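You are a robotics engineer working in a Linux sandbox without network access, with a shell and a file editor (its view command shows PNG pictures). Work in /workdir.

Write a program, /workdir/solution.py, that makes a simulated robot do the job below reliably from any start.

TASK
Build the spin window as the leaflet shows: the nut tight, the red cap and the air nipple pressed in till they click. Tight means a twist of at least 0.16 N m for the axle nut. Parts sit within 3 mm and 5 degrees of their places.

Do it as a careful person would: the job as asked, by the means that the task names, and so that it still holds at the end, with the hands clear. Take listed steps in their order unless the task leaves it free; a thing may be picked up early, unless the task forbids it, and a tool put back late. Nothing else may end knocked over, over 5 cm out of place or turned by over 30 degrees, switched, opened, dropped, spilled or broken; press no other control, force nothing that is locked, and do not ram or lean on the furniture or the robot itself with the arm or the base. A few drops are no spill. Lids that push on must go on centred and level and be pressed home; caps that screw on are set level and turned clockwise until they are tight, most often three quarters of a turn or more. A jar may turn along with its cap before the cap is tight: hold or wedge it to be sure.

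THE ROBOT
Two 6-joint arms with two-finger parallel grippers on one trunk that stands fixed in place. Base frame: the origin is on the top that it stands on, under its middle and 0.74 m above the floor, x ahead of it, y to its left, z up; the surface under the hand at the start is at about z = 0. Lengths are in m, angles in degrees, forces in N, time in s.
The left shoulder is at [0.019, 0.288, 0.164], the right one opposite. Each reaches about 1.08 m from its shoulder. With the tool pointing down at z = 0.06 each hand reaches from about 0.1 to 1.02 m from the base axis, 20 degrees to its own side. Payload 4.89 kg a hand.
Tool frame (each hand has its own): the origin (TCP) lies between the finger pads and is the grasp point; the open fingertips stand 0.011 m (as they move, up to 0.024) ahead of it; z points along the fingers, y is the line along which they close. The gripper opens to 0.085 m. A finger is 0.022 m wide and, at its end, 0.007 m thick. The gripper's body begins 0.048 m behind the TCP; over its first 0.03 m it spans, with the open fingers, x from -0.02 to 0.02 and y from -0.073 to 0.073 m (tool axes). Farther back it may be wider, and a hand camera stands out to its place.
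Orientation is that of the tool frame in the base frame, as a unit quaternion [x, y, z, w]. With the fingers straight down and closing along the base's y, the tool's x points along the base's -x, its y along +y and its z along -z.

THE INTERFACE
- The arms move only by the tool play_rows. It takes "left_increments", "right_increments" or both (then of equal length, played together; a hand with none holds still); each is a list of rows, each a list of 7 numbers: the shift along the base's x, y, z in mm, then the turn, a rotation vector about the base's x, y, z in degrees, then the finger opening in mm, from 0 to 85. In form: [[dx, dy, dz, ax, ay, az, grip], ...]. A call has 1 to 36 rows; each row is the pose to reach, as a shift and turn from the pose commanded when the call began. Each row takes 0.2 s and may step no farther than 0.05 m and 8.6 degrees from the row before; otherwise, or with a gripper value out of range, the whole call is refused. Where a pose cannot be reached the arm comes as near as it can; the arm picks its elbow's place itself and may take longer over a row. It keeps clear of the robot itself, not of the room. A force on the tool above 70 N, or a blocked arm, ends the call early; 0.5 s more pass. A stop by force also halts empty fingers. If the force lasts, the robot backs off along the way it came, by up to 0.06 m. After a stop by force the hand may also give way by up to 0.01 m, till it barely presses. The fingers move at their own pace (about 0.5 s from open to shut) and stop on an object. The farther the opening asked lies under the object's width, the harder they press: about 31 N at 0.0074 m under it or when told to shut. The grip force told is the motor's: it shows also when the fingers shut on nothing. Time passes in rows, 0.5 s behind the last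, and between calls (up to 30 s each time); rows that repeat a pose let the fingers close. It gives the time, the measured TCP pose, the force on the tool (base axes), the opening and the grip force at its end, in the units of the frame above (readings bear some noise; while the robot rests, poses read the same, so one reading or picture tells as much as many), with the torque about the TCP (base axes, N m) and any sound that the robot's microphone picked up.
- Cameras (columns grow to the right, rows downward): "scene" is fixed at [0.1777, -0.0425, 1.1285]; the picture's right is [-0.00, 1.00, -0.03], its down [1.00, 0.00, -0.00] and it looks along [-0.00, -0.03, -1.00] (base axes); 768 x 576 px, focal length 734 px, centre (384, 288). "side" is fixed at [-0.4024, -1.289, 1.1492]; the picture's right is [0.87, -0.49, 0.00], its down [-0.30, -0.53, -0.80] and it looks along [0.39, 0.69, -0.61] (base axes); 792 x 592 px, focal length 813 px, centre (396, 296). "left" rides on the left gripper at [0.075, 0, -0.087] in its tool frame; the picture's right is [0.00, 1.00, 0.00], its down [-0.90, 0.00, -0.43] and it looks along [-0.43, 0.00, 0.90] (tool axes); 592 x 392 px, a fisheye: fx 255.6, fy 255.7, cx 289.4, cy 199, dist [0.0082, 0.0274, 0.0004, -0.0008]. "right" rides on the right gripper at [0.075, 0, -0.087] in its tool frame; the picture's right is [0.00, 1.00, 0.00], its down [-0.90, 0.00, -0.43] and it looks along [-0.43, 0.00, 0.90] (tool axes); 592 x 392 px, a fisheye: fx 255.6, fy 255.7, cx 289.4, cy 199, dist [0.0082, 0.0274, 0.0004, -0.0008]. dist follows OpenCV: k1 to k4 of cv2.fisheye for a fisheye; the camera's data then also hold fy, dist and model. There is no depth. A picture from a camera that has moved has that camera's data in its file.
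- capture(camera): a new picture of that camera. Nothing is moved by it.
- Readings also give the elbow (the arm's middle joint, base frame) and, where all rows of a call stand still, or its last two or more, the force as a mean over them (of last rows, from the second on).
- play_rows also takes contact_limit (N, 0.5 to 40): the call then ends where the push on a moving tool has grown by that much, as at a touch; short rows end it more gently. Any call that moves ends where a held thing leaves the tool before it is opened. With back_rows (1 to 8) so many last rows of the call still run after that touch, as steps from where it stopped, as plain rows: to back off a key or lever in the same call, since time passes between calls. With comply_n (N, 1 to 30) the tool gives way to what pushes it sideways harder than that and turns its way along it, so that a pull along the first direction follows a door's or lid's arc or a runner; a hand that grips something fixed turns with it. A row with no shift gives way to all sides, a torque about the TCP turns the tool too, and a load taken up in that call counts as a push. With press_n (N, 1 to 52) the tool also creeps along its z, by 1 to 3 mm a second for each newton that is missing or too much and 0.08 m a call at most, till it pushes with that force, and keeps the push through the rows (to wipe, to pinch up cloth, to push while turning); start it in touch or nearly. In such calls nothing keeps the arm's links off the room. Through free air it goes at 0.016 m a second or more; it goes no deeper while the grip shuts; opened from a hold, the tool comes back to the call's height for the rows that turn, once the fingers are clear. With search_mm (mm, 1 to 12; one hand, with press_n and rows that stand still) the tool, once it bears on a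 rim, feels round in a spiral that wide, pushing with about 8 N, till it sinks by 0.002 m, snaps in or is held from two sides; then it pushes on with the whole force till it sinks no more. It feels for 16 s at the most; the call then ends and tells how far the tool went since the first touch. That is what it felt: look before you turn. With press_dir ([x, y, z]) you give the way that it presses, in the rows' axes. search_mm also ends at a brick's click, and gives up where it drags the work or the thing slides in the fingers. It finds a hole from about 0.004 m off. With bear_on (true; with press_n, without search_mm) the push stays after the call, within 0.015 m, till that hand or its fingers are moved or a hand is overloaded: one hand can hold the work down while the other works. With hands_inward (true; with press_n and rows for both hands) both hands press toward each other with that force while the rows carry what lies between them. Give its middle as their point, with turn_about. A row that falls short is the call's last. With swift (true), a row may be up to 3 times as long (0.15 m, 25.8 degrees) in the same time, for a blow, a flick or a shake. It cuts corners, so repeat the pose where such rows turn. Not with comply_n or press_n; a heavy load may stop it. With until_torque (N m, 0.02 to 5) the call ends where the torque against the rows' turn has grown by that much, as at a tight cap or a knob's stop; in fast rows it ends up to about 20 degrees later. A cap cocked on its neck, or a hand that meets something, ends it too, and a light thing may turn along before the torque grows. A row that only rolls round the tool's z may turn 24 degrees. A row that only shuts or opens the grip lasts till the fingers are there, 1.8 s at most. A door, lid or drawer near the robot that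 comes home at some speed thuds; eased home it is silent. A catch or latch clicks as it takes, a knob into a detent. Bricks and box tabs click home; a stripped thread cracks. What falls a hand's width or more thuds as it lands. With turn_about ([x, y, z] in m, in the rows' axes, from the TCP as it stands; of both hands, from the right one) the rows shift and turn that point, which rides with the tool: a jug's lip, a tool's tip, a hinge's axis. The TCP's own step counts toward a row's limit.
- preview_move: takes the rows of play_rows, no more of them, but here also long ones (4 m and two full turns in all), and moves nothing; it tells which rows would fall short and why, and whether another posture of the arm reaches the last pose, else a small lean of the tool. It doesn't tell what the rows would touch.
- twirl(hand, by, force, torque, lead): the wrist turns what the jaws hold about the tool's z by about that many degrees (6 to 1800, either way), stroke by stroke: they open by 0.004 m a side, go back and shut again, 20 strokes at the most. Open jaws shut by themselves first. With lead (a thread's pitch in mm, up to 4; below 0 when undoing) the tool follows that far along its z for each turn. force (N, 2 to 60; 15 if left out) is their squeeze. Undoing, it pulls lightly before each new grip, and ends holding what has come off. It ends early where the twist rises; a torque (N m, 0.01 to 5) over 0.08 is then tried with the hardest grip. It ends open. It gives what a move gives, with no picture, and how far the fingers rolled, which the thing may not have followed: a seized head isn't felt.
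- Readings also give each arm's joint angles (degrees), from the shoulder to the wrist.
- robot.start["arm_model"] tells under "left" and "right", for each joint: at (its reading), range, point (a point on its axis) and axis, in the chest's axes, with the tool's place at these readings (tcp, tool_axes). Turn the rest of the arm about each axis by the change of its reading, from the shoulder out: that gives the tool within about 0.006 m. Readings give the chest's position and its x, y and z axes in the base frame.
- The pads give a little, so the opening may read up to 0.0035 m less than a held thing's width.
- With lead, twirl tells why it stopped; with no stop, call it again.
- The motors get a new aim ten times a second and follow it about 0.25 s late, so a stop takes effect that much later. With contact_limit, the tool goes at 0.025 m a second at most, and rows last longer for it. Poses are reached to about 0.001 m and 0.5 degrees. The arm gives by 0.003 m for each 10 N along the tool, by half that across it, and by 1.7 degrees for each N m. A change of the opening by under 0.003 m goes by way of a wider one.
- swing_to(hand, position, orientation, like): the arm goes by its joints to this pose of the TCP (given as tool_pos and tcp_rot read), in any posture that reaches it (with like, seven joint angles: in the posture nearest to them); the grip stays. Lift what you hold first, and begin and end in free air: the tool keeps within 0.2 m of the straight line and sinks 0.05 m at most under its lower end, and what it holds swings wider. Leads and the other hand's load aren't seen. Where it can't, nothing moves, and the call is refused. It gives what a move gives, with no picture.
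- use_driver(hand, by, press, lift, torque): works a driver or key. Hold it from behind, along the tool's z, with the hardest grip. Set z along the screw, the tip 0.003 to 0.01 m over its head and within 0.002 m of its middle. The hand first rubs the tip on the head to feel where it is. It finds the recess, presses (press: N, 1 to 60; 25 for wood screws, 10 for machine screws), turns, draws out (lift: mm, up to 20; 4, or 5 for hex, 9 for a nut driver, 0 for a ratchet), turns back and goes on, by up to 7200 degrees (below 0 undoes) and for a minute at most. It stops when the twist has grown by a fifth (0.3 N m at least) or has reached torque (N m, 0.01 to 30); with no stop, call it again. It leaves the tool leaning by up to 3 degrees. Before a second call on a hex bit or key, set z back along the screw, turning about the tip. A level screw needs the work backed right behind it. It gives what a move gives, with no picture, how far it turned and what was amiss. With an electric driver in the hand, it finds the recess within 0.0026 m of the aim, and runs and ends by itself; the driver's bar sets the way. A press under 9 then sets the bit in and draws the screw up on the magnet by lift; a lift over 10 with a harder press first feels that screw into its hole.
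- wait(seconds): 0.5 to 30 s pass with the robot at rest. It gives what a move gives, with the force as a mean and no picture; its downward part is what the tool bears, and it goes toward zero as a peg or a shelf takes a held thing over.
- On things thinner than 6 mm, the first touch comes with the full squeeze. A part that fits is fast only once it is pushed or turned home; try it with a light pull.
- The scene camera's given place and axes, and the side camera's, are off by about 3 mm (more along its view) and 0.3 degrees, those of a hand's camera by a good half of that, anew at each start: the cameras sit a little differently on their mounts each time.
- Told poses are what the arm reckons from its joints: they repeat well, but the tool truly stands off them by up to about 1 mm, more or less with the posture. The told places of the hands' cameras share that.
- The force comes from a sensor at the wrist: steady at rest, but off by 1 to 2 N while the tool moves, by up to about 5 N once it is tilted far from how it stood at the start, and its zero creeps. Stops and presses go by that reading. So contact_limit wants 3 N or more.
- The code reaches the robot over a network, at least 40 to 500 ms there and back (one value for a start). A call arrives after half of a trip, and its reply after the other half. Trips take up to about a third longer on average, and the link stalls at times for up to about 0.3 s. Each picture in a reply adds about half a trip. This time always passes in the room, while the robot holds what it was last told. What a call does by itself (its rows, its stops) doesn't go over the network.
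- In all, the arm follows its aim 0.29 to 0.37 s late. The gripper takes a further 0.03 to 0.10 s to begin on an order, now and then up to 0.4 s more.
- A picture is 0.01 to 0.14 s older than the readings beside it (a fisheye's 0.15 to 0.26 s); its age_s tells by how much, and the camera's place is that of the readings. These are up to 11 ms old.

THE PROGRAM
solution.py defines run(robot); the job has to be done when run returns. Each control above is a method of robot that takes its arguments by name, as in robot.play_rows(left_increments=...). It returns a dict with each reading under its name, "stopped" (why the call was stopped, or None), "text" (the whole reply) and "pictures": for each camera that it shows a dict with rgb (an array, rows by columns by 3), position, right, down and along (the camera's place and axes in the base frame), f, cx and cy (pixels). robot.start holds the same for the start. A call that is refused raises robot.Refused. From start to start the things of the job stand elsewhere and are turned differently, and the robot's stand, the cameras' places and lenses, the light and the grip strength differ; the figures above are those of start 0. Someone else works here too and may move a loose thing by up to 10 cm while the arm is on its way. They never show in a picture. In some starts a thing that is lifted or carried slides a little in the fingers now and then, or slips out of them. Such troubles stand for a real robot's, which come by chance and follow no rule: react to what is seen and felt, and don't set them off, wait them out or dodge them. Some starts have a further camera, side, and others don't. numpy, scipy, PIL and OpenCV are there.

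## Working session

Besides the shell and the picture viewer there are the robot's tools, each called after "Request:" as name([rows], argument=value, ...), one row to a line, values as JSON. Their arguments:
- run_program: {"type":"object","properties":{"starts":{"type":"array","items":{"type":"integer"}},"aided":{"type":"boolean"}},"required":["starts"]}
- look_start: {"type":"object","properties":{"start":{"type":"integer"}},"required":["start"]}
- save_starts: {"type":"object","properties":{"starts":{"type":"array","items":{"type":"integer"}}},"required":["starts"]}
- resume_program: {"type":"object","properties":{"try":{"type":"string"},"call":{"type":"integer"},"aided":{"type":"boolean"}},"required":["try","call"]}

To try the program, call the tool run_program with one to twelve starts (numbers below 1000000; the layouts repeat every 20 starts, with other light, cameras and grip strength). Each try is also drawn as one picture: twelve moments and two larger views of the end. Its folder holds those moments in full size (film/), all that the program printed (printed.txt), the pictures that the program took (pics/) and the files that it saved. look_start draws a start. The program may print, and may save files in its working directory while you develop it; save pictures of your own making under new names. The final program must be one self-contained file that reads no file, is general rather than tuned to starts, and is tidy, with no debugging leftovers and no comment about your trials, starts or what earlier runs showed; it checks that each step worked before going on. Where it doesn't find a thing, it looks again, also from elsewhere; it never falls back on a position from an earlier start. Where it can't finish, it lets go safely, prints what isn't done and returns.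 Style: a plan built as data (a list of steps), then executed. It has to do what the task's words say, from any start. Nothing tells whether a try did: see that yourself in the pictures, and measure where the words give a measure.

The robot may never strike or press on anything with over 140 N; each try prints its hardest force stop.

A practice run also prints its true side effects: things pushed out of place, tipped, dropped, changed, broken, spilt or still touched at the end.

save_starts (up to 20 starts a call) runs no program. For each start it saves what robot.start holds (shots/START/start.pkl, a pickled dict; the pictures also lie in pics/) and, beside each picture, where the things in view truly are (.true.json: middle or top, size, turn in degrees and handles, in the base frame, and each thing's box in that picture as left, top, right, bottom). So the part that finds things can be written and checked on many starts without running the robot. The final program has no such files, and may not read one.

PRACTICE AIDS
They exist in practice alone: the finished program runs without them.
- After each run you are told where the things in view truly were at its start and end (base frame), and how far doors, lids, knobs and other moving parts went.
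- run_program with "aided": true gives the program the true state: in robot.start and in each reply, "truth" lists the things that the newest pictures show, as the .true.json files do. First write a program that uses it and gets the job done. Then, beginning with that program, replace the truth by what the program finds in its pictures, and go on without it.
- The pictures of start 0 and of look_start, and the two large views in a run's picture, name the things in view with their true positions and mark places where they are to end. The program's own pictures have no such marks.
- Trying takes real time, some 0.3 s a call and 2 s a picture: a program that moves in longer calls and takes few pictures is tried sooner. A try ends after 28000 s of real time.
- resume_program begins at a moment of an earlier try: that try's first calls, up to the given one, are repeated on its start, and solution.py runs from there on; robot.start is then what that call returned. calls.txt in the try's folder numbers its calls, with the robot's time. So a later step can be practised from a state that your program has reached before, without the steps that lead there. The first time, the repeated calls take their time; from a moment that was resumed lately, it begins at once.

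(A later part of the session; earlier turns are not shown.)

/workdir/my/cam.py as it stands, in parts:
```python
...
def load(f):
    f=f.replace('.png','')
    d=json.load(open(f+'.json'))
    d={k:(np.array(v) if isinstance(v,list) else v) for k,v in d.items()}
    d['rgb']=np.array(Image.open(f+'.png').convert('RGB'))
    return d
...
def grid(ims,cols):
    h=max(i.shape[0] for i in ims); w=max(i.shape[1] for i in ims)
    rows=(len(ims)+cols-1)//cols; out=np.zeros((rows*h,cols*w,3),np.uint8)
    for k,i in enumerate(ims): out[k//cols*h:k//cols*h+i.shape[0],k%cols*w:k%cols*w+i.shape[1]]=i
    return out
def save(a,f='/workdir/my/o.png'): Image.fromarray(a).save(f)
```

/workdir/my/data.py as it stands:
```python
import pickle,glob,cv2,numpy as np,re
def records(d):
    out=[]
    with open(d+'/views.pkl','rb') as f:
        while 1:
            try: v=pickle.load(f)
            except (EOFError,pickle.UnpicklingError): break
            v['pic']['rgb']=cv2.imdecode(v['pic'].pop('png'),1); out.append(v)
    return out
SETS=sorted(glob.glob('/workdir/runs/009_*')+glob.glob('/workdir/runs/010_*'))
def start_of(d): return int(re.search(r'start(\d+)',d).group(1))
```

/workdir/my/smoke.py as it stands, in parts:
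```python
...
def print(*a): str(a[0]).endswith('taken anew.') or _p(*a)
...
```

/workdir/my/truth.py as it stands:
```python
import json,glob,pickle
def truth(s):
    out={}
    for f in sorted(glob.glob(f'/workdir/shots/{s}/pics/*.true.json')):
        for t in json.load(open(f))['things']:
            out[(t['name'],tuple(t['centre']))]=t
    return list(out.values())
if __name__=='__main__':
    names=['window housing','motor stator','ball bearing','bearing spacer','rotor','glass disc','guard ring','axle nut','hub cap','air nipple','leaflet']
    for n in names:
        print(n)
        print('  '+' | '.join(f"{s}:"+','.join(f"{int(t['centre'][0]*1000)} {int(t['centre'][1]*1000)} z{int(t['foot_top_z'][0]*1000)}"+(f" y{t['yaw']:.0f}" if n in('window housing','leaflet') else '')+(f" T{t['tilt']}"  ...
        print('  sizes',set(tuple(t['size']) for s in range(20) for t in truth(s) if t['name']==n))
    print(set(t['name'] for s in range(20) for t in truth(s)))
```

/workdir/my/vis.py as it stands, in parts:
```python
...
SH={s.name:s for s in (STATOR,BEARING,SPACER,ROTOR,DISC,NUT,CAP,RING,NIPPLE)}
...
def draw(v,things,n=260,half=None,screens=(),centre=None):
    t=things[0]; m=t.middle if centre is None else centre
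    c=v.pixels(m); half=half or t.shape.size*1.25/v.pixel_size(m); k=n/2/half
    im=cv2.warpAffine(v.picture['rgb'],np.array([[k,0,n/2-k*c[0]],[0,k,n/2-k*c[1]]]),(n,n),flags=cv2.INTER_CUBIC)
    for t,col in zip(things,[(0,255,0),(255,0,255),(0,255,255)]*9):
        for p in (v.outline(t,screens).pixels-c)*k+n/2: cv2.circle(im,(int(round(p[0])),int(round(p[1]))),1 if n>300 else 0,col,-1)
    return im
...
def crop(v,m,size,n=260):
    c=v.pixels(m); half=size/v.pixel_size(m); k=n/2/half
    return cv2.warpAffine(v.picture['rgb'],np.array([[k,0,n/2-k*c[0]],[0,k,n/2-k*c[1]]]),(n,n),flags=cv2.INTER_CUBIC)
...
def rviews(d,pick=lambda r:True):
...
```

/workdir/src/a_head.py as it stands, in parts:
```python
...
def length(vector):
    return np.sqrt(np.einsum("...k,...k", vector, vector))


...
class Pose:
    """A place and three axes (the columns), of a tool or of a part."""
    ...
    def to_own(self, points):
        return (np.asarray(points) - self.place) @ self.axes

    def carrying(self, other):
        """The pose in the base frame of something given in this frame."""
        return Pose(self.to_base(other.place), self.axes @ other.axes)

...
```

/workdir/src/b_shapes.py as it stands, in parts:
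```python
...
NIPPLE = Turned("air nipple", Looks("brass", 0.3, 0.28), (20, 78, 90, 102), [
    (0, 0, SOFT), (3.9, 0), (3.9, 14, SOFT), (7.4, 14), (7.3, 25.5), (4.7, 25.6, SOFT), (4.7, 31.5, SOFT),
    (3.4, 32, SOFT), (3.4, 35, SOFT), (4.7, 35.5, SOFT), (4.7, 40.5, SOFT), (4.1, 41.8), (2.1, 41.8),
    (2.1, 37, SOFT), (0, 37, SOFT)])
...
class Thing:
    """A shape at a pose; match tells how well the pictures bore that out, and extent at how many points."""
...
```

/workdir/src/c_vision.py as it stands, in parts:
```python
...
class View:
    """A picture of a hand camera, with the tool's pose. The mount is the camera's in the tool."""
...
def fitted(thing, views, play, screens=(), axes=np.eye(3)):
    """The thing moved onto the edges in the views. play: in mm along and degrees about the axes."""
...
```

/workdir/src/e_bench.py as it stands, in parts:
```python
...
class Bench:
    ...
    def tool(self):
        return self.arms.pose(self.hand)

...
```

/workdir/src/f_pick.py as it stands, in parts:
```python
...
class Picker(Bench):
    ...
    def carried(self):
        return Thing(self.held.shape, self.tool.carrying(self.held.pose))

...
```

View /workdir/runs/017_start129/film.png

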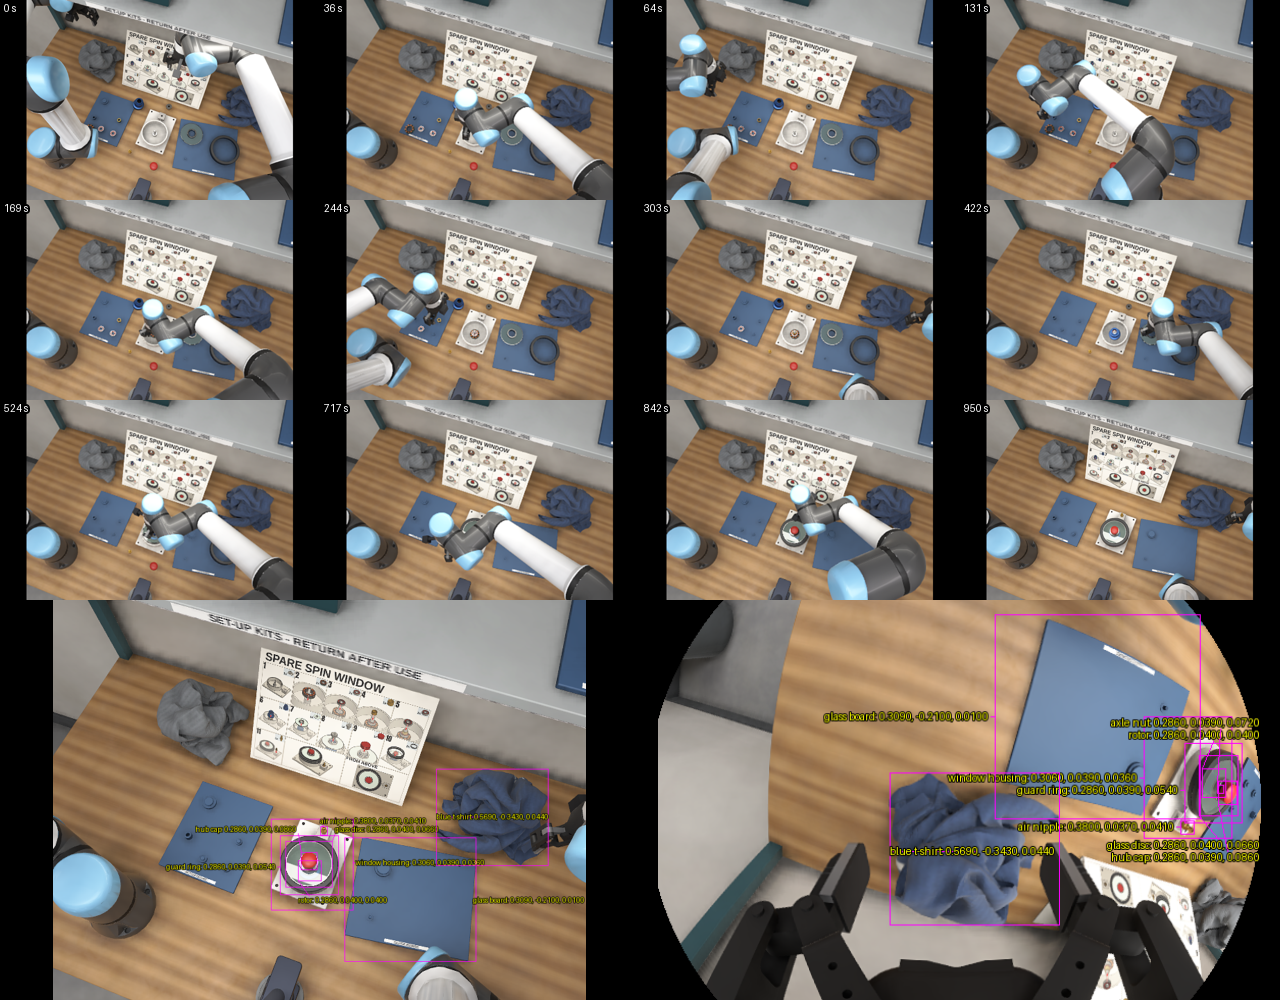

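```bash
cd /workdir; cat my/vis.py | head -80; python - <<'E'
import pickle, numpy as np
f=open('runs/017_start129/views.pkl','rb')
while True:
    try: d=pickle.load(f)
    except EOFError: break
    if d['n'] in range(630,645): print(d['n'], d['reading'])
E
```

```text
import sys,os; sys.path.insert(0,'/workdir/my')
os.environ['OMP_NUM_THREADS']='1'; os.environ['OPENBLAS_NUM_THREADS']='1'
import glob,time,pickle
for f in sorted(glob.glob('/workdir/src/[a-h]_*.py')): exec(compile(open(f).read(),f,'exec'))
from data import *
from cam import grid,save
from truth import truth
np.set_printoptions(precision=2,suppress=True,linewidth=200)
SH={s.name:s for s in (STATOR,BEARING,SPACER,ROTOR,DISC,NUT,CAP,RING,NIPPLE)}
def mkviews(d):
    mounts={h:Pose(CAMERA_PLACE.copy(),CAMERA_AXES.copy()) for h in HANDS}; out=[]
    for r in records(d):
        h=r['hand']
        if h not in HANDS: continue
        v=View(r['pic'],r['reading'][h+'_tool_pos'],r['reading'][h+'_finger_gap'],mounts[h]); v.tag=r['tag']; v.hand=h; v.truth=r['truth']; v.n=r['n']; out.append(v)
    return out
def true_housing(ts):
    t=[t for t in ts if t['name']=='window housing'][0]; R=turn(UP*t['yaw'])
    return Thing(HOUSING,Pose(at_height(np.array(t['centre'])-R@HOUSING.middle,0),R))
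def calib(V):
    out={}
    for h in HANDS:
        vs=[v for v in V if v.hand==h and v.tag=='calib']
        H=true_housing(vs[-1].truth); vs=[v for v in vs if length(true_housing(v.truth).foot-H.foot)<0.003]
        out[h]=(calibrated(H,vs),H,vs)
    return out
def draw(v,things,n=260,half=None,screens=(),centre=None):
    t=things[0]; m=t.middle if centre is None else centre
    c=v.pixels(m); half=half or t.shape.size*1.25/v.pixel_size(m); k=n/2/half
    im=cv2.warpAffine(v.picture['rgb'],np.array([[k,0,n/2-k*c[0]],[0,k,n/2-k*c[1]]]),(n,n),flags=cv2.INTER_CUBIC)
    for t,col in zip(things,[(0,255,0),(255,0,255),(0,255,255)]*9):
        for p in (v.outline(t,screens).pixels-c)*k+n/2: cv2.circle(im,(int(round(p[0])),int(round(p[1]))),1 if n>300 else 0,col,-1)
    return im
def cviews(d):
    V=mkviews(d); M=pickle.load(open('/workdir/my/mounts.pkl','rb'))[d]
    for v in V: v.mount.place,v.mount.axes=M[v.hand]
    return V
def true_thing(t):
    s=SH[t['name']]; T=Thing(s,Pose(np.array(t['centre'])-s.middle,np.eye(3))); T.t=t; return T
def nearest_true(v,name):
    ts=[t for t in v.truth if t['name']==name]
    return true_thing(min(ts,key=lambda t:length(np.array(t['centre'])-v.tool.place))) if ts else None
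def crop(v,m,size,n=260):
    c=v.pixels(m); half=size/v.pixel_size(m); k=n/2/half
    return cv2.warpAffine(v.picture['rgb'],np.array([[k,0,n/2-k*c[0]],[0,k,n/2-k*c[1]]]),(n,n),flags=cv2.INTER_CUBIC)
SH['window housing']=HOUSING
def gt(d):
    out=[]
    for n,p,a,m,ns in pickle.load(open('/workdir/my/gt.pkl','rb'))[d]:
        T=Thing(SH[n],Pose(p,a),m); T.ns=ns; out.append(T)
    return out
def rviews(d,pick=lambda r:True):
    out=[]
    mk=lambda t:None if t is None else Thing(SH[t[0]],Pose(t[1],t[2]))
    for r in records(d if d.startswith('/') else '/workdir/runs/'+d):
        h=r['hand']
        if h not in HANDS or not pick(r): continue
        s=r['state']; v=View(r['pic'],r['reading'][h+'_tool_pos'],r['reading'][h+'_finger_gap'],Pose(*s['mount'])); v.tag=r['tag']; v.hand=h; v.truth=r['truth']; v.n=r['n']; v.gap=r['reading'][h+'_finger_gap']
        v.held=mk(s['held']); v.housing=mk(s['housing']); v.fixtures=[mk(t) for t in s['fixtures']]; v.loose=[mk(t) for t in s['loose']]
        v.carried=v.held and Thing(v.held.shape,v.tool.carrying(v.held.pose)); out.append(v)
    return out
def masked(v):
    e=cv2.morphologyEx(v.clear,cv2.MORPH_GRADIENT,np.ones((2,2)))>0; v.picture['rgb']=v.picture['rgb'].copy(); v.picture['rgb'][e]=(255,0,255); return v

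def desc(t): return t and f'{t.shape.name[-6:]} mid {(t.middle*1000).round(1)} tilt {t.tilt:.0f} m {t.match:.2f}'
SEEN=[]
def dev_seen(level,askew,views,screens): SEEN.append((level,askew,colour_share(level,views,screens),colour_share(askew,views,screens)))
def bench(v):
    B=Builder.__new__(Builder); B.housing,B.fixtures,B.loose=v.housing,list(v.fixtures),list(v.loose); B.hand=v.hand; B.mirages=[]; B.seat=PLAN[min(len(v.fixtures),9)].seat; return B
_REL={}
def bench(v,run=None):
    B=Builder.__new__(Builder); B.housing,B.fixtures,B.loose=v.housing,list(v.fixtures),list(v.loose); B.hand=v.hand; B.mirages=[]; B.seat=PLAN[min(len(v.fixtures),9)].seat; B.furniture=CAMERA_STAND; B.plan=PLAN; B.foiled=[]
    if run and run not in _REL: _REL[run]=Relief(rviews(run,lambda r:r['tag']=='survey'))
    if not run: _REL[run]=Relief.__new__(Relief); _REL[run].heights=np.zeros(BENCH.shape[:2])
    B.relief=_REL[run]; return B
636 {'left_tool_pos': [-0.38, 0.6961, 0.2698], 'left_tcp_rot': [0.899, -0.438, 0.001, 0.002], 'left_force': [0.1, 0.3, -0.1], 'left_mean force': [-0.03, 0.31, -0.15], 'left_wrist_torque': [0.0, 0.01, 0.02], 'left_finger_gap': 0.0847, 'left_finger_force': 0.0, 'left_joint angles': [-162.7, 2.4, 0.0, 98.9, 101.3, 90.3, -34.7], 'left_elbow': [0.045, 0.432, 0.5891], 'right_tool_pos': [0.3939, 0.0518, 0.1405], 'right_tcp_rot': [-0.334, 0.798, -0.195, -0.462], 'right_force': [1.2, -0.4, 0.5], 'right_mean force': [1.29, -0.2, 0.56], 'right_wrist_torque': [0.1, 0.09, -0.16], 'right_finger_gap': 0.0159, 'right_finger_force': 29.1, 'right_joint angles': [42.4, 53.0, 0.0, 47.6, 40.5, 92.6, -1.4], 'right_elbow': [0.306, -0.1861, 0.42]}
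640 {'left_tool_pos': [-0.38, 0.6961, 0.2698], 'left_tcp_rot': [0.899, -0.438, 0.001, 0.002], 'left_force': [0.0, 0.5, -0.8], 'left_mean force': [-0.12, 0.67, -0.91], 'left_wrist_torque': [-0.05, 0.0, 0.01], 'left_finger_gap': 0.0847, 'left_finger_force': 0.1, 'left_joint angles': [-162.7, 2.4, 0.0, 98.9, 101.3, 90.3, -34.7], 'left_elbow': [0.045, 0.432, 0.5891], 'right_tool_pos': [0.3946, 0.0514, 0.0733], 'right_tcp_rot': [-0.332, 0.798, -0.198, -0.462], 'right_force': [0.9, -0.1, 1.3], 'right_mean force': [0.85, -0.03, 1.61], 'right_wrist_torque': [0.16, -0.03, -0.08], 'right_finger_gap': 0.0159, 'right_finger_force': 28.7, 'right_joint angles': [42.5, 56.0, 0.0, 52.0, 47.8, 92.9, -1.0], 'right_elbow': [0.3149, -0.1772, 0.4017]}
```

```bash
cd /workdir; grep -h "HELD air nipple" runs/017_*/log.txt | sed -E 's/ +/ /g' | cut -c17-200; cat > my/t26.py <<'E'
from vis import *
V=rviews('017_start129',lambda r:'correction' in r['tag'] and r['n']>520)
ims=[]
for v in V:
    print(v.n,v.held.foot*1000,v.held.axis, v.gap)
    ims.append(crop(v,v.carried.middle,0.035,400))
V2=rviews('017_start128',lambda r:'correction' in r['tag'] and r['state']['held'][0]=='air nipple')
for v in V2[:2]:
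    print(v.n,v.held.foot*1000,v.held.axis, v.gap)
    ims.append(crop(v,v.carried.middle,0.035,400))
save(grid(ims,4))
E
cd my; python t26.py
```

```text
 was [ 0.06 -0.03 37.37] [0.15 0.15] m 0.00 firm [ 0.15 0.09 37.36] [0.15 0.12] m 0.40 loose [-3.96 -0.25 44.72] [-3.72 -0.29] m 0.46 col 0.81
 was [ 0.18 0.03 37.36] [0.11 0.21] m 0.00 firm [ 0.05 0.08 37.36] [0.12 0.16] m 0.50 loose [-0.35 0.18 37.98] [-0.13 -0.05] m 0.51 col 0.79
 was [ 0.39 0.32 37.36] [-0.13 0.07] m 0.00 firm [ 0.27 0.17 37.35] [-0.2 -0.01] m 0.53 loose [-0.55 0.69 39.18] [-1.48 -0.84] m 0.57 col 0.82
 was [ 0.25 0.2 37.35] [-0.17 -0.07] m 0.00 firm [ 0.3 0.19 37.33] [-0.2 -0.13] m 0.49 loose [-1.28 0.42 40.1 ] [-1.81 -0.41] m 0.53 col 0.82
 was [-0.05 0.31 37.6 ] [-0.23 -0.27] m 0.00 firm [-0.4 1.29 37.6 ] [-0.23 -0.24] m 0.12 loose [-1.77 0.7 47.57] [11.2 0.36] m 0.36 col 0.43
 was [-1.74 0.73 47.57] [11.17 0.33] m 0.00 firm [-1.63 0.62 47.57] [11.15 0.35] m 0.34 loose [-1.63 0.71 53.09] [5.42 0.05] m 0.42 col 0.73
 was [ 0.34 0.62 38.09] [ 0.03 -0.41] m 0.00 firm [ 0.12 0.55 38.1 ] [ 0.07 -0.42] m 0.47 loose [-1.56 0.38 39.99] [ 0.01 -0.18] m 0.52 col 0.71
 was [ 0.13 0.67 38.1 ] [ 0.06 -0.59] m 0.00 firm [ 0.08 0.67 38.12] [ 0.1 -0.57] m 0.43 loose [-1.95 0.4 41.07] [-0.76 -0.18] m 0.48 col 0.75
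 was [ 0.81 -0.08 37.3 ] [ 0.03 -0.16] m 0.00 firm [ 0.47 0.44 37.31] [ 0.06 -0.2 ] m 0.38 loose [-3.22 0.45 44.2 ] [-3.33 -0.52] m 0.49 col 0.83
 was [ 0.45 0.48 37.31] [ 0.08 -0.25] m 0.00 firm [ 0.74 0.53 37.32] [ 0.11 -0.29] m 0.41 loose [ 4.73 0.81 37.14] [-5.79 -0.71] m 0.49 col 0.82
 was [ 4.65 0.82 37.15] [-5.66 -0.72] m 0.00 firm [ 4.67 0.79 37.16] [-5.65 -0.72] m 0.36 loose [-2.97 0.29 43.8 ] [-2.86 -0.01] m 0.50 col 0.77
 was [ 4.59 0.79 37.17] [-5.53 -0.73] m 0.00 firm [ 4.46 0.76 37.18] [-5.51 -0.75] m 0.34 loose [-1.9 0.59 44.09] [-5.69 -0.57] m 0.49 col 0.77
 was [-0.46 -0.45 37.71] [0.06 0.25] m 0.00 firm [-0.66 0.13 37.72] [0.08 0.23] m 0.39 loose [-3.98 0.14 44.82] [-5.8 0.04] m 0.50 col 0.87
 was [-0.6 0.11 37.72] [-0. 0.26] m 0.00 firm [-0.7 0.05 37.73] [0.02 0.25] m 0.43 loose [ 4.28 0.02 38.09] [-8.2 0.19] m 0.48 col 0.90
 was [ 0.04 -0.03 37.48] [0.32 0.27] m 0.00 firm [-0.41 -0.08 37.48] [0.33 0.18] m 0.52 loose [-1.45 0.43 39.11] [-0.21 -0.7 ] m 0.54 col 0.82
 was [-0.39 -0.06 37.48] [0.31 0.15] m 0.00 firm [-0.38 0.04 37.48] [0.31 0.07] m 0.47 loose [-1.71 0.26 40.03] [-1.03 -0.36] m 0.50 col 0.78
 was [-0.39 -0.07 37.58] [-0.03 -0.01] m 0.00 firm [-0.56 -0.13 37.6 ] [0.05 0.01] m 0.43 loose [-4.91 0.03 45.14] [-3.2 0.32] m 0.58 col 0.77
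 was [-0.49 -0.21 37.6 ] [-0.06 0.12] m 0.00 firm [-0.38 -0.2 37.63] [-0. 0.14] m 0.37 loose [ 2.11 0.05 40.1 ] [-7.2 -0.1] m 0.45 col 0.83
 was [ 2.22 -0.02 40.09] [-7.35 0. ] m 0.00 firm [ 0.82 0.5 40.09] [-7.35 0.01] m 0.28 loose [-5.48 0.16 46.18] [-3.52 0.41] m 0.52 col 0.76
 was [-5.42 0.06 46.19] [-3.59 0.56] m 0.00 firm [-5.46 0.01 46.18] [-3.6 0.56] m 0.53 loose [-4.24 0.15 44.07] [-2.9 0.2] m 0.52 col 0.90
 was [-5.39 -0.09 46.18] [-3.68 0.7 ] m 0.00 firm [-5.41 0.05 46.17] [-3.71 0.69] m 0.52 loose [-4.87 0.16 45.88] [-4.73 0.45] m 0.52 col 0.90
 was [-17.15 -0.7 33.4 ] [49.64 -0.34] m 0.00 firm [-18.01 0.22 33.42] [49.62 -0.3 ] m 0.59 loose [-6.95 -0.95 30.85] [42.3 0.57] m 0.51 col 0.82
 was [-17.86 0.19 33.5 ] [49.49 -0.32] m 0.00 firm [-17.87 0.27 33.5 ] [49.49 -0.31] m 0.57 loose [-18.26 0.09 44.18] [45.18 0.04] m 0.67 col 0.84
 was [ 0.7 0.21 37.55] [-0.43 -0.06] m 0.00 firm [-0.12 0.36 37.55] [-0.46 -0.04] m 0.48 loose [-1.85 0.32 40.51] [-1.94 0. ] m 0.53 col 0.71
 was [-0.2 0.32 37.55] [-0.34 0.02] m 0.00 firm [-0.19 0.22 37.54] [-0.37 0.08] m 0.51 loose [-1.79 0.23 40.95] [-2.65 0.19] m 0.57 col 0.73
 was [ 0.12 -0.15 36.69] [-0.03 0.2 ] m 0.00 firm [-0.14 -0.16 36.69] [-0. 0.1] m 0.54 loose [-0.21 0.09 36.8 ] [-0.03 -0.34] m 0.54 col 0.85
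 was [-0.12 -0.2 36.69] [-0.04 0.16] m 0.00 firm [-0.17 -0.19 36.7 ] [0.01 0.12] m 0.53 loose [-1.11 -0.08 37.91] [-0.15 -0.13] m 0.53 col 0.86
 was [ 0.08 -0.17 37.52] [-0.07 0.18] m 0.00 firm [-0.17 0.08 37.52] [-0.05 0.25] m 0.58 loose [-0.91 0.01 38.44] [-0.18 0.45] m 0.59 col 0.86
 was [-0.16 0.08 37.52] [-0.07 0.25] m 0.00 firm [-0.13 0.1 37.52] [-0.07 0.3 ] m 0.58 loose [-0.53 -0.05 38.01] [-0.16 0.57] m 0.59 col 0.87
 was [-0.07 0.06 37.59] [ 0.2 -0.05] m 0.00 firm [ 0.64 0.03 37.62] [ 0.28 -0.02] m 0.44 loose [-2.47 0.15 42.47] [-1.39 0.12] m 0.50 col 0.77
 was [ 0.72 -0.02 37.62] [0.15 0.06] m 0.00 firm [ 0.68 0.05 37.64] [0.21 0.01] m 0.40 loose [ 4.25 -0.32 38.62] [-6.58 0.4 ] m 0.51 col 0.79
 was [ 4.33 -0.37 38.61] [-6.69 0.47] m 0.00 firm [ 3.82 -0.27 38.6 ] [-6.69 0.45] m 0.38 loose [-1.22 -0.01 39.93] [-0.33 0.03] m 0.47 col 0.70
 was [-1.09 -0.01 39.93] [-0.52 0.04] m 0.00 firm [-0.82 0.15 39.95] [-0.5 -0. ] m 0.46 loose [-2.74 0.27 43.43] [-2.49 -0.25] m 0.52 col 0.78
528 [-0.48 -0.   37.58] [ 0. -0. -1.] 0.0145
532 [-0.56 -0.13 37.6 ] [ 0.  0. -1.] 0.0139
536 [ 2.11  0.05 40.1 ] [-0.13 -0.   -0.99] 0.0139
540 [-5.48  0.16 46.18] [-0.06  0.01 -1.  ] 0.0139
544 [-5.46  0.01 46.18] [-0.06  0.01 -1.  ] 0.0139
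636 [-17.25  -0.61  33.35] [ 0.87 -0.01 -0.5 ] 0.0159
640 [-18.01   0.22  33.42] [ 0.87 -0.01 -0.5 ] 0.0159
670 [ 0.02 -0.04 37.48] [ 0.01  0.   -1.  ] 0.0156
674 [-0.41 -0.08 37.48] [ 0.01  0.   -1.  ] 0.0156
```

View /workdir/my/o.png

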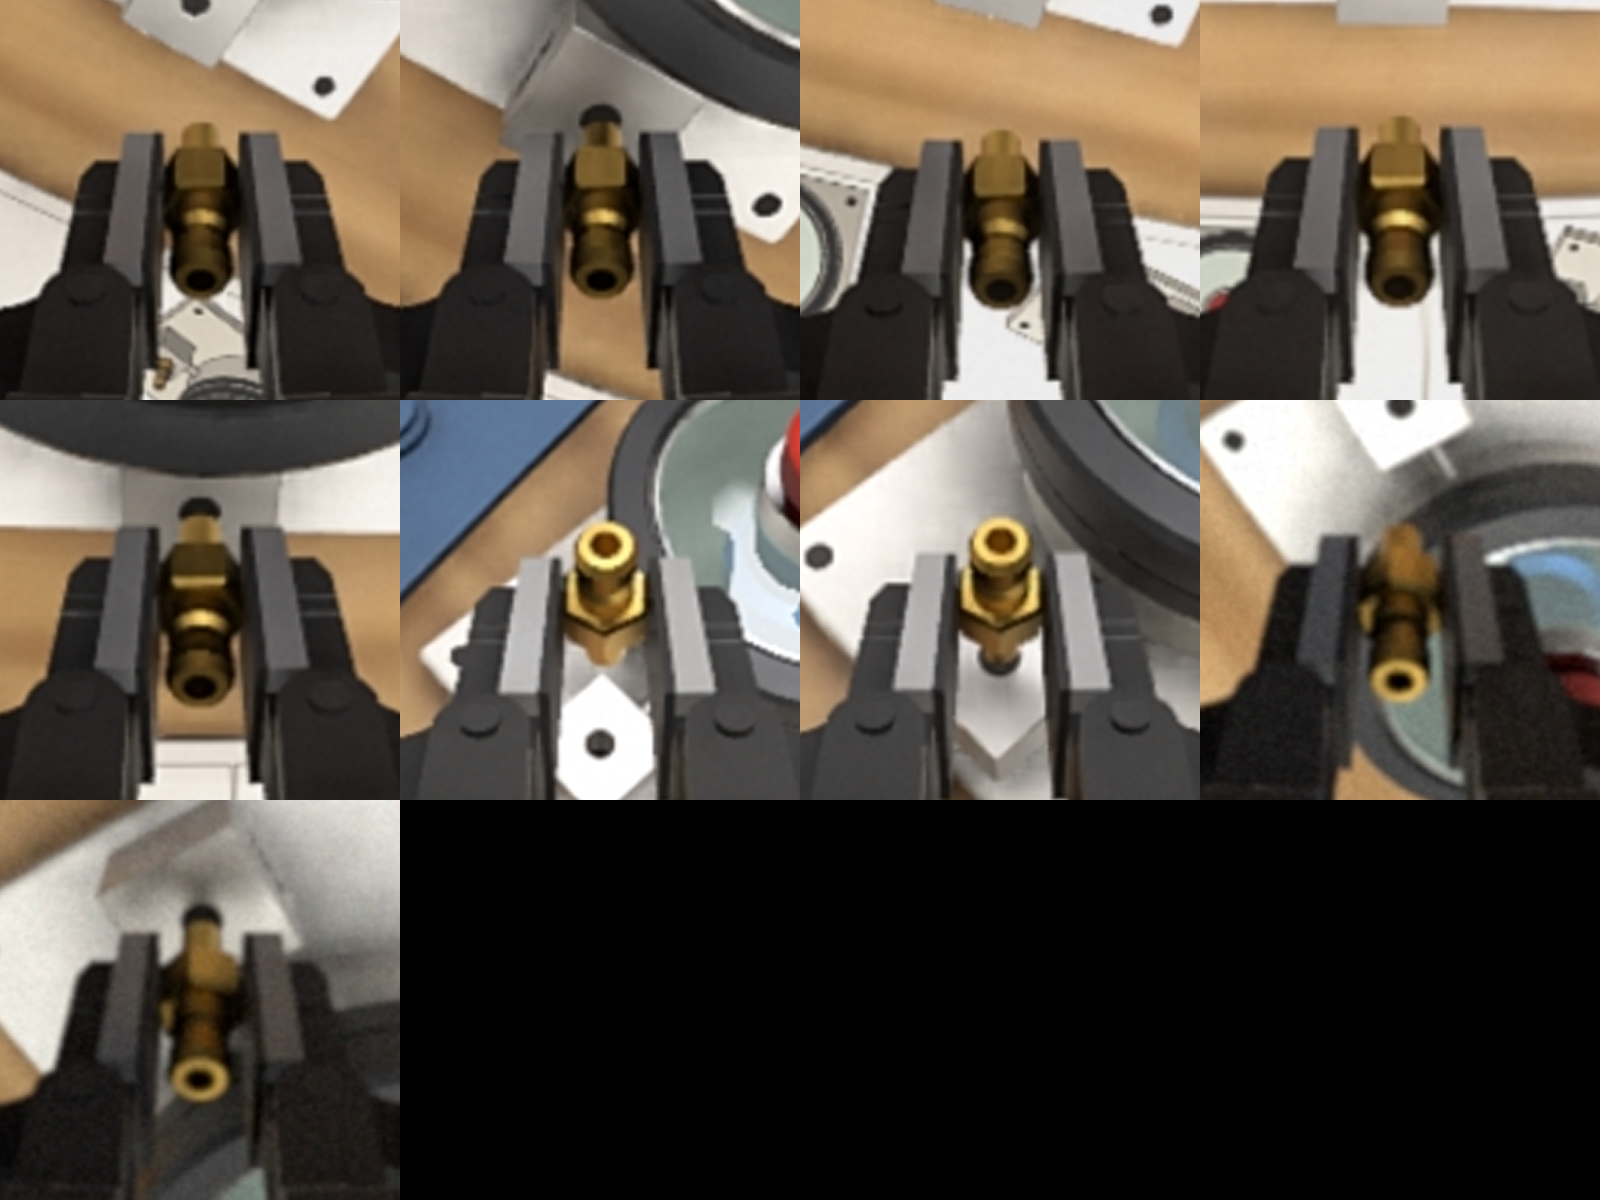

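```bash
cd /workdir/my; cat data.py; nproc; free -g | head -2; cat > mkheld.py <<'E'
from vis import *
from multiprocessing import Pool
def f(d):
    out=[]
    try:
        for r in records(d):
            if 'correction' in r['tag'] and r['tag'].endswith('correction') and r.get('state') and r['state'].get('held'):
                r=dict(r); r['pic']=dict(r['pic']); r['pic'].pop('rgb',None); r['run']=d.split('/')[-1]; out.append(r)
    except Exception as e: print(d,repr(e))
    return out
ds=sorted(glob.glob('/workdir/runs/01[0-9]_*'))
with Pool(4) as p: R=sum(p.map(f,ds),[])
print(len(R),sum(r['truth'] is not None for r in R)); print(R[0]['pic'].keys())
pickle.dump(R,open('held.pkl','wb'))
E
time python mkheld.py
```

```text
import pickle,glob,cv2,numpy as np,re
def records(d):
    out=[]
    with open(d+'/views.pkl','rb') as f:
        while 1:
            try: v=pickle.load(f)
            except (EOFError,pickle.UnpicklingError): break
            v['pic']['rgb']=cv2.imdecode(v['pic'].pop('png'),1); out.append(v)
    return out
SETS=sorted(glob.glob('/workdir/runs/009_*')+glob.glob('/workdir/runs/010_*'))
def start_of(d): return int(re.search(r'start(\d+)',d).group(1))
2
               total        used        free      shared  buff/cache   available
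Mem:               3           0           3           0           0           3
926 675
dict_keys(['position', 'right', 'down', 'along', 'f', 'cx', 'cy', 'fy', 'dist', 'model', 'age_s'])
real	0m17.040s
user	0m29.295s
sys	0m3.002s
```

```bash
cd /workdir/my; sed -i "s/r\['pic'\].pop('rgb',None)/r['pic']['png']=cv2.imencode('.png',r['pic'].pop('rgb'))[1]/" mkheld.py; python mkheld.py; cat > heldlib.py <<'E'
from vis import *
HR=pickle.load(open('/workdir/my/held.pkl','rb'))
mk=lambda t:None if t is None else Thing(SH[t[0]],Pose(t[1],t[2]))
def hview(r):
    h=r['hand']; s=r['state']; pic=dict(r['pic']); pic['rgb']=cv2.imdecode(pic.pop('png'),1)
    v=View(pic,r['reading'][h+'_tool_pos'],r['reading'][h+'_finger_gap'],Pose(*s['mount'])); v.run=r['run']; v.n=r['n']; v.truth=r['truth']; v.hand=h
    v.held=mk(s['held']); v.housing=mk(s['housing']); v.fixtures=[mk(t) for t in s['fixtures']]
    v.carried=Thing(v.held.shape,v.tool.carrying(v.held.pose)); return v
E
cat > t27.py <<'E'
from heldlib import *
prev=None
for r in HR:
    if r['truth'] is None: continue
    v=hview(r); ts=[t for t in v.truth if t['name']==v.held.shape.name]
    if not ts: continue
    t=min(ts,key=lambda t:length(np.array(t['centre'])-v.carried.middle))
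    d=(v.tool.to_own(np.array(t['centre']))-v.held.middle)*1000
    if length(d)>2.2 or abs(t['tilt']-v.carried.tilt)>3: print(v.run,v.n,v.held.shape.name,'true-believed',d,'tilt true',t['tilt'],'bel %.0f'%v.carried.tilt,'held',v.held.foot*1000)
E
python t27.py
```

```text
926 675
dict_keys(['position', 'right', 'down', 'along', 'f', 'cx', 'cy', 'fy', 'dist', 'model', 'age_s', 'png'])
011_start41 157 bearing spacer true-believed [-1.37 -0.08  2.9 ] tilt true 11 bel 0 held [ 2.83  0.06 24.02]
011_start41 161 bearing spacer true-believed [-1.7  -0.22  1.82] tilt true 2 bel 0 held [ 1.31  0.12 25.18]
011_start41 250 glass disc true-believed [-2.87 -0.66 -0.2 ] tilt true 1 bel 0 held [ 3.5   0.73 30.4 ]
011_start41 274 axle nut true-believed [ 0.98  0.72 -4.6 ] tilt true 15 bel 0 held [ 0.37 -0.71 44.85]
011_start41 278 axle nut true-believed [-2.75 -0.52 -1.26] tilt true 0 bel 0 held [ 8.72  1.08 40.66]
011_start41 282 axle nut true-believed [-2.65 -0.43 -1.39] tilt true 0 bel 0 held [ 8.71  1.13 40.65]
011_start41 398 guard ring true-believed [-2.75 -0.61 -0.37] tilt true 0 bel 0 held [  3.42 -60.11  39.73]
011_start41 422 air nipple true-believed [-2.83 -0.47 -0.08] tilt true 1 bel 0 held [-0.48  0.39 41.9 ]
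011_start41 426 air nipple true-believed [-3.04 -0.82  0.  ] tilt true 1 bel 0 held [ 0.09  0.67 41.9 ]
011_start43 173 bearing spacer true-believed [ 4.14 -0.73 -6.13] tilt true 3 bel 0 held [-4.32  0.29 32.74]
011_start43 179 bearing spacer true-believed [ 4.38 -0.61 -6.23] tilt true 3 bel 0 held [-4.39  0.28 32.73]
011_start43 183 bearing spacer true-believed [ 4.26 -0.3  -6.23] tilt true 3 bel 0 held [-4.45  0.32 32.71]
011_start43 187 bearing spacer true-believed [-0.52 -0.08  2.23] tilt true 1 bel 0 held [ 0.79 -0.01 24.13]
011_start43 191 bearing spacer true-believed [ 3.23 -0.44 -4.2 ] tilt true 4 bel 0 held [-3.14  0.22 31.2 ]
012_start42 153 bearing spacer true-believed [ 1.56  0.13 -3.94] tilt true 25 bel 0 held [ 0.43 -0.28 26.69]
012_start42 159 bearing spacer true-believed [ 2.67  0.49 -4.16] tilt true 2 bel 0 held [ 1.58 -0.36 26.52]
012_start42 165 bearing spacer true-believed [ 2.59  0.9  -4.69] tilt true 1 bel 0 held [ 1.44 -0.06 26.51]
012_start42 171 bearing spacer true-believed [ 3.06  0.06 -5.01] tilt true 0 bel 0 held [ 1.46 -0.01 26.5 ]
012_start44 152 bearing spacer true-believed [ 1.73 -1.12 -4.24] tilt true 21 bel 1 held [-0.18  0.25 26.18]
012_start44 158 bearing spacer true-believed [ 3.97 -0.32 -5.55] tilt true 2 bel 0 held [ 0.38  0.26 26.64]
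012_start44 164 bearing spacer true-believed [ 4.05 -1.03 -5.43] tilt true 1 bel 0 held [ 0.07  0.29 26.62]
012_start44 170 bearing spacer true-believed [ 4.33 -0.02 -6.09] tilt true 1 bel 0 held [ 0.16  0.26 26.6 ]
012_start47 213 bearing spacer true-believed [ 1.71  0.86 -5.48] tilt true 21 bel 0 held [ 0.06 -0.6  26.72]
012_start47 219 bearing spacer true-believed [ 4.58  0.09 -6.85] tilt true 5 bel 0 held [-0.18 -0.4  26.86]
012_start47 225 bearing spacer true-believed [ 5.06  0.72 -6.96] tilt true 10 bel 1 held [-0.01 -0.62 26.85]
012_start47 231 bearing spacer true-believed [ 4.7   0.85 -6.7 ] tilt true 4 bel 0 held [-1.11 -0.9  26.79]
012_start50 251 bearing spacer true-believed [ 1.11 -0.13 -3.6 ] tilt true 18 bel 0 held [ 0.07  0.04 26.26]
012_start50 281 ball bearing true-believed [-0.2  -0.11  3.61] tilt true 0 bel 0 held [ 0.13 -0.26 25.19]
012_start51 272 axle nut true-believed [ 4.91 -0.49 -8.06] tilt true 21 bel 0 held [ 0.61  0.13 45.1 ]
012_start51 276 axle nut true-believed [ 1.6   0.2  -1.53] tilt true 0 bel 0 held [10.41 -0.64 37.79]
012_start51 430 air nipple true-believed [ 1.88 -1.19 -0.7 ] tilt true 1 bel 0 held [ 0.34  0.48 41.4 ]
012_start58 268 axle nut true-believed [ 4.77 -0.88 -6.39] tilt true 22 bel 0 held [-0.85 -0.6  44.36]
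012_start58 272 axle nut true-believed [ 3.77 -0.33 -4.26] tilt true 10 bel 0 held [ 4.52 -1.44 41.64]
012_start58 276 axle nut true-believed [-0.22 -0.73  0.12] tilt true 8 bel 0 held [ 9.31 -1.77 36.7 ]
012_start58 280 axle nut true-believed [-0.93 -0.85  0.87] tilt true 6 bel 0 held [ 9.38 -2.56 36.5 ]
013_start62 648 glass disc true-believed [-0.11 -0.14 -2.44] tilt true 0 bel 0 held [-0.04  0.29 29.34]
013_start62 1001 guard ring true-believed [-0.37  0.95  5.86] tilt true 4 bel 0 held [  0.04 -60.2   40.91]
013_start62 1005 guard ring true-believed [-0.06  0.42 -2.86] tilt true 1 bel 0 held [  0.15 -59.26  48.77]
013_start68 615 hub cap true-believed [ 0.24  0.48 -0.39] tilt true 179 bel 0 held [ 0.6  -0.31 26.29]
013_start68 619 hub cap true-believed [1.52 0.14 0.14] tilt true 179 bel 0 held [-0.87  0.05 26.25]
013_start68 829 guard ring true-believed [2.   1.53 0.02] tilt true 0 bel 0 held [ -0.7  -61.39  40.79]
013_start70 217 ball bearing true-believed [-0.01 -1.47  3.15] tilt true 1 bel 0 held [-0.14  0.58 25.16]
013_start70 255 rotor true-believed [-0.73 -0.94 12.67] tilt true 0 bel 0 held [ 0.41  0.46 50.53]
013_start70 508 hub cap true-believed [ 1.35 -0.67 -0.51] tilt true 178 bel 0 held [-0.11  0.23 25.6 ]
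013_start70 512 hub cap true-believed [ 2.44 -0.67 -0.16] tilt true 179 bel 0 held [-1.58  0.15 25.56]
013_start70 549 hub cap true-believed [ 4.66 -1.6  13.27] tilt true 163 bel 0 held [-0.39  0.47 26.52]
013_start70 553 hub cap true-believed [-1.83 -0.49  4.94] tilt true 180 bel 0 held [ 3.34  0.21 33.92]
013_start70 557 hub cap true-believed [-1.91 -0.66  5.84] tilt true 179 bel 1 held [ 3.23  0.16 33.92]
013_start70 594 hub cap true-believed [ 0.25 -0.12 -0.29] tilt true 179 bel 0 held [-0.64 -0.38 26.3 ]
013_start70 598 hub cap true-believed [ 2.37 -1.03 -0.46] tilt true 179 bel 0 held [-2.11 -0.05 26.27]
013_start70 635 hub cap true-believed [ 0.94 -0.73  0.09] tilt true 179 bel 0 held [ 0.14  0.18 26.41]
013_start70 639 hub cap true-believed [ 2.23 -1.12 -0.64] tilt true 179 bel 0 held [-0.8   0.18 26.36]
013_start70 676 hub cap true-believed [ 1.67 -0.61 -0.51] tilt true 178 bel 0 held [ 0.54  0.35 26.8 ]
013_start70 680 hub cap true-believed [ 2.4  -0.78 -0.47] tilt true 178 bel 0 held [-0.47  0.38 26.77]
013_start70 717 hub cap true-believed [ 1.78 -0.56  0.19] tilt true 179 bel 0 held [ 0.5  -0.27 26.91]
013_start70 721 hub cap true-believed [ 2.43 -0.86  0.42] tilt true 179 bel 0 held [-0.48 -0.1  26.87]
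013_start70 758 hub cap true-believed [ 0.98 -1.23 -0.49] tilt true 179 bel 0 held [ 0.14  0.39 26.4 ]
013_start70 762 hub cap true-believed [ 2.44 -0.58  0.04] tilt true 179 bel 0 held [-0.73  0.24 26.36]
013_start70 799 hub cap true-believed [ 1.55 -0.41 -0.72] tilt true 178 bel 0 held [-0.17 -0.42 26.12]
013_start70 803 hub cap true-believed [ 3.47 -0.22 -1.57] tilt true 178 bel 0 held [-2.38 -0.28 26.07]
013_start72 548 hub cap true-believed [ 1.06  0.09 -0.31] tilt true 179 bel 0 held [ 0.5   0.36 26.31]
013_start72 552 hub cap true-believed [ 2.92  0.02 -0.37] tilt true 179 bel 0 held [-0.82  0.35 26.26]
013_start72 589 hub cap true-believed [ 1.54  0.07 -2.1 ] tilt true 180 bel 0 held [ 0.5   0.01 25.51]
013_start72 593 hub cap true-believed [ 3.05  0.89 -1.6 ] tilt true 180 bel 0 held [-1.27 -0.39 25.5 ]
013_start72 630 hub cap true-believed [ 2.01 -0.43 -2.99] tilt true 180 bel 0 held [ 0.18  0.61 25.8 ]
013_start72 634 hub cap true-believed [ 4.03  0.17 -3.49] tilt true 179 bel 0 held [-2.19  0.48 25.77]
013_start72 671 hub cap true-believed [ 1.41  0.09 -0.3 ] tilt true 179 bel 0 held [-0.1  -0.18 25.7 ]
013_start72 675 hub cap true-believed [ 2.44  0.38 -0.06] tilt true 179 bel 0 held [-0.85 -0.05 25.66]
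013_start72 712 hub cap true-believed [ 1.37  0.57 -0.32] tilt true 180 bel 0 held [-0.   -0.2  26.02]
013_start72 716 hub cap true-believed [3.13 0.15 0.01] tilt true 180 bel 0 held [-0.91  0.07 25.98]
013_start72 753 hub cap true-believed [ 1.94  0.12 -0.21] tilt true 179 bel 0 held [ 0.01 -0.16 26.4 ]
013_start72 757 hub cap true-believed [ 2.68  0.55 -0.27] tilt true 179 bel 0 held [-0.92 -0.1  26.36]
013_start72 812 hub cap true-believed [ 1.98 -0.13 -0.19] tilt true 179 bel 0 held [-0.24 -0.3  26.  ]
013_start72 816 hub cap true-believed [ 2.42  0.59 -0.28] tilt true 179 bel 0 held [-0.8  -0.18 25.98]
015_start83 399 glass disc true-believed [ 0.61 -0.34  0.74] tilt true 5 bel 0 held [ 0.2   0.48 29.66]
015_start95 303 bearing spacer true-believed [ 0.92 -0.38  0.12] tilt true 13 bel 0 held [-5.11 -0.02 28.74]
015_start96 266 bearing spacer true-believed [ 0.77  1.02 -3.25] tilt true 88 bel 0 held [-0.17 -0.78 25.8 ]
015_start96 270 bearing spacer true-believed [ -3.29   0.39 -10.79] tilt true 105 bel 0 held [ 5.22 -0.12 33.17]
015_start96 276 bearing spacer true-believed [ -2.61   0.72 -10.25] tilt true 104 bel 0 held [ 5.   -0.09 33.18]
016_start100 272 ball bearing true-believed [-0.09 -0.67  3.41] tilt true 0 bel 0 held [ 0.17  0.31 24.99]
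016_start101 261 bearing spacer true-believed [-0.26 -0.13  0.21] tilt true 180 bel 0 held [-0.33 -0.06 26.53]
016_start101 265 bearing spacer true-believed [-0.32  0.62  0.53] tilt true 180 bel 0 held [-0.34 -0.19 26.53]
016_start108 412 rotor true-believed [1.8  0.79 0.91] tilt true 21 bel 0 held [-0.37  0.03 50.19]
016_start108 416 rotor true-believed [-0.81  0.64  1.14] tilt true 4 bel 0 held [10.56  0.11 48.93]
016_start110 262 bearing spacer true-believed [0.38 0.01 0.69] tilt true 10 bel 0 held [ 0.38  0.06 25.31]
016_start110 366 rotor true-believed [ 4.33 -1.01 -0.7 ] tilt true 47 bel 1 held [-0.67  0.36 50.88]
016_start112 262 bearing spacer true-believed [-0.49  0.17 -0.4 ] tilt true 180 bel 0 held [-0.36  0.29 26.55]
016_start112 266 bearing spacer true-believed [-0.86  0.12 -0.62] tilt true 180 bel 0 held [-0.72 -0.24 26.57]
016_start112 464 glass disc true-believed [-0.66  0.19  3.38] tilt true 1 bel 0 held [-0.1  -0.1  30.62]
016_start112 713 hub cap true-believed [ 1.6  -0.35 -0.08] tilt true 47 bel 0 held [-0.01  0.05 26.28]
016_start112 719 hub cap true-believed [ 1.74  0.39 -1.21] tilt true 45 bel 0 held [-0.19 -0.45 26.23]
016_start112 723 hub cap true-believed [-1.71  0.89 -0.11] tilt true 24 bel 0 held [-0.24 -1.09 24.65]
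016_start112 727 hub cap true-believed [-2.1   0.59  0.65] tilt true 24 bel 0 held [-0.39 -0.99 24.65]
016_start117 239 bearing spacer true-believed [-1.    0.01  0.91] tilt true 10 bel 0 held [ 0.56 -0.14 25.42]
016_start117 682 air nipple true-believed [-0.72 -0.13 -1.39] tilt true 6 bel 0 held [ 3.22  0.32 42.75]
016_start117 686 air nipple true-believed [-0.09  0.04 -1.38] tilt true 5 bel 0 held [ 3.22  0.21 42.76]
016_start118 286 rotor true-believed [-1.34 -0.64  4.  ] tilt true 1 bel 0 held [ 0.45  0.29 50.5 ]
016_start119 749 air nipple true-believed [-0.45 -0.93 -3.09] tilt true 7 bel 0 held [ 2.12  0.11 44.52]
016_start119 753 air nipple true-believed [-0.09 -1.21 -2.43] tilt true 7 bel 0 held [ 1.99  0.01 44.52]
```

```bash
cd /workdir/my; cat >> heldlib.py <<'E'
def cases(minrun='012',names=None):
    prev=None
    for r in HR:
        if r['run']<minrun: continue
        name=r['state']['held'][0]
        if not(prev and prev['run']==r['run'] and r['n']-prev['n']<=8 and prev['state']['held'][0]==name): first=mk(r['state']['held'])
        prev=r
        if names and name not in names: continue
        v=hview(r); v.first=first; v.off=None
        if v.truth:
            c=Thing(first.shape,v.tool.carrying(first.pose))
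            ts=[t for t in v.truth if t['name']==name]
            if not ts: continue
            t=min(ts,key=lambda t:length(np.array(t['centre'])-c.middle))
            v.off=(v.tool.to_own(np.array(t['centre']))-first.middle)*1000; v.ttilt=t['tilt']; v.dtilt=abs(t['tilt']-c.tilt); v.true=np.array(t['centre'])
        yield v
E
cat > t28.py <<'E'
from heldlib import *
ims=[]
for v in cases('015',['air nipple']):
    if v.run>='017' and len(ims)<15 and (v.n%2==0 or '122' in v.run):
        c=Thing(NIPPLE,v.tool.carrying(v.first.pose)); c=fitted(c,[v],(2, 0.5, 0.15, 0.2, 0.2, 0.2),axes=v.tool.axes)
        print(len(ims),v.run,v.n,'%.2f'%c.match)
        ims.append(draw(v,[c],n=320,half=42))
save(grid(ims,5))
E
python t28.py
```

```text
0 017_start120 574 0.40
1 017_start120 578 0.50
2 017_start122 525 0.12
3 017_start122 529 0.13
4 017_start124 520 0.46
5 017_start124 524 0.41
6 017_start127 592 0.40
7 017_start127 596 0.43
8 017_start128 670 0.52
9 017_start128 674 0.47
10 017_start129 528 0.43
11 017_start129 532 0.38
12 017_start129 536 0.41
13 017_start129 540 0.41
14 017_start129 544 0.41
```

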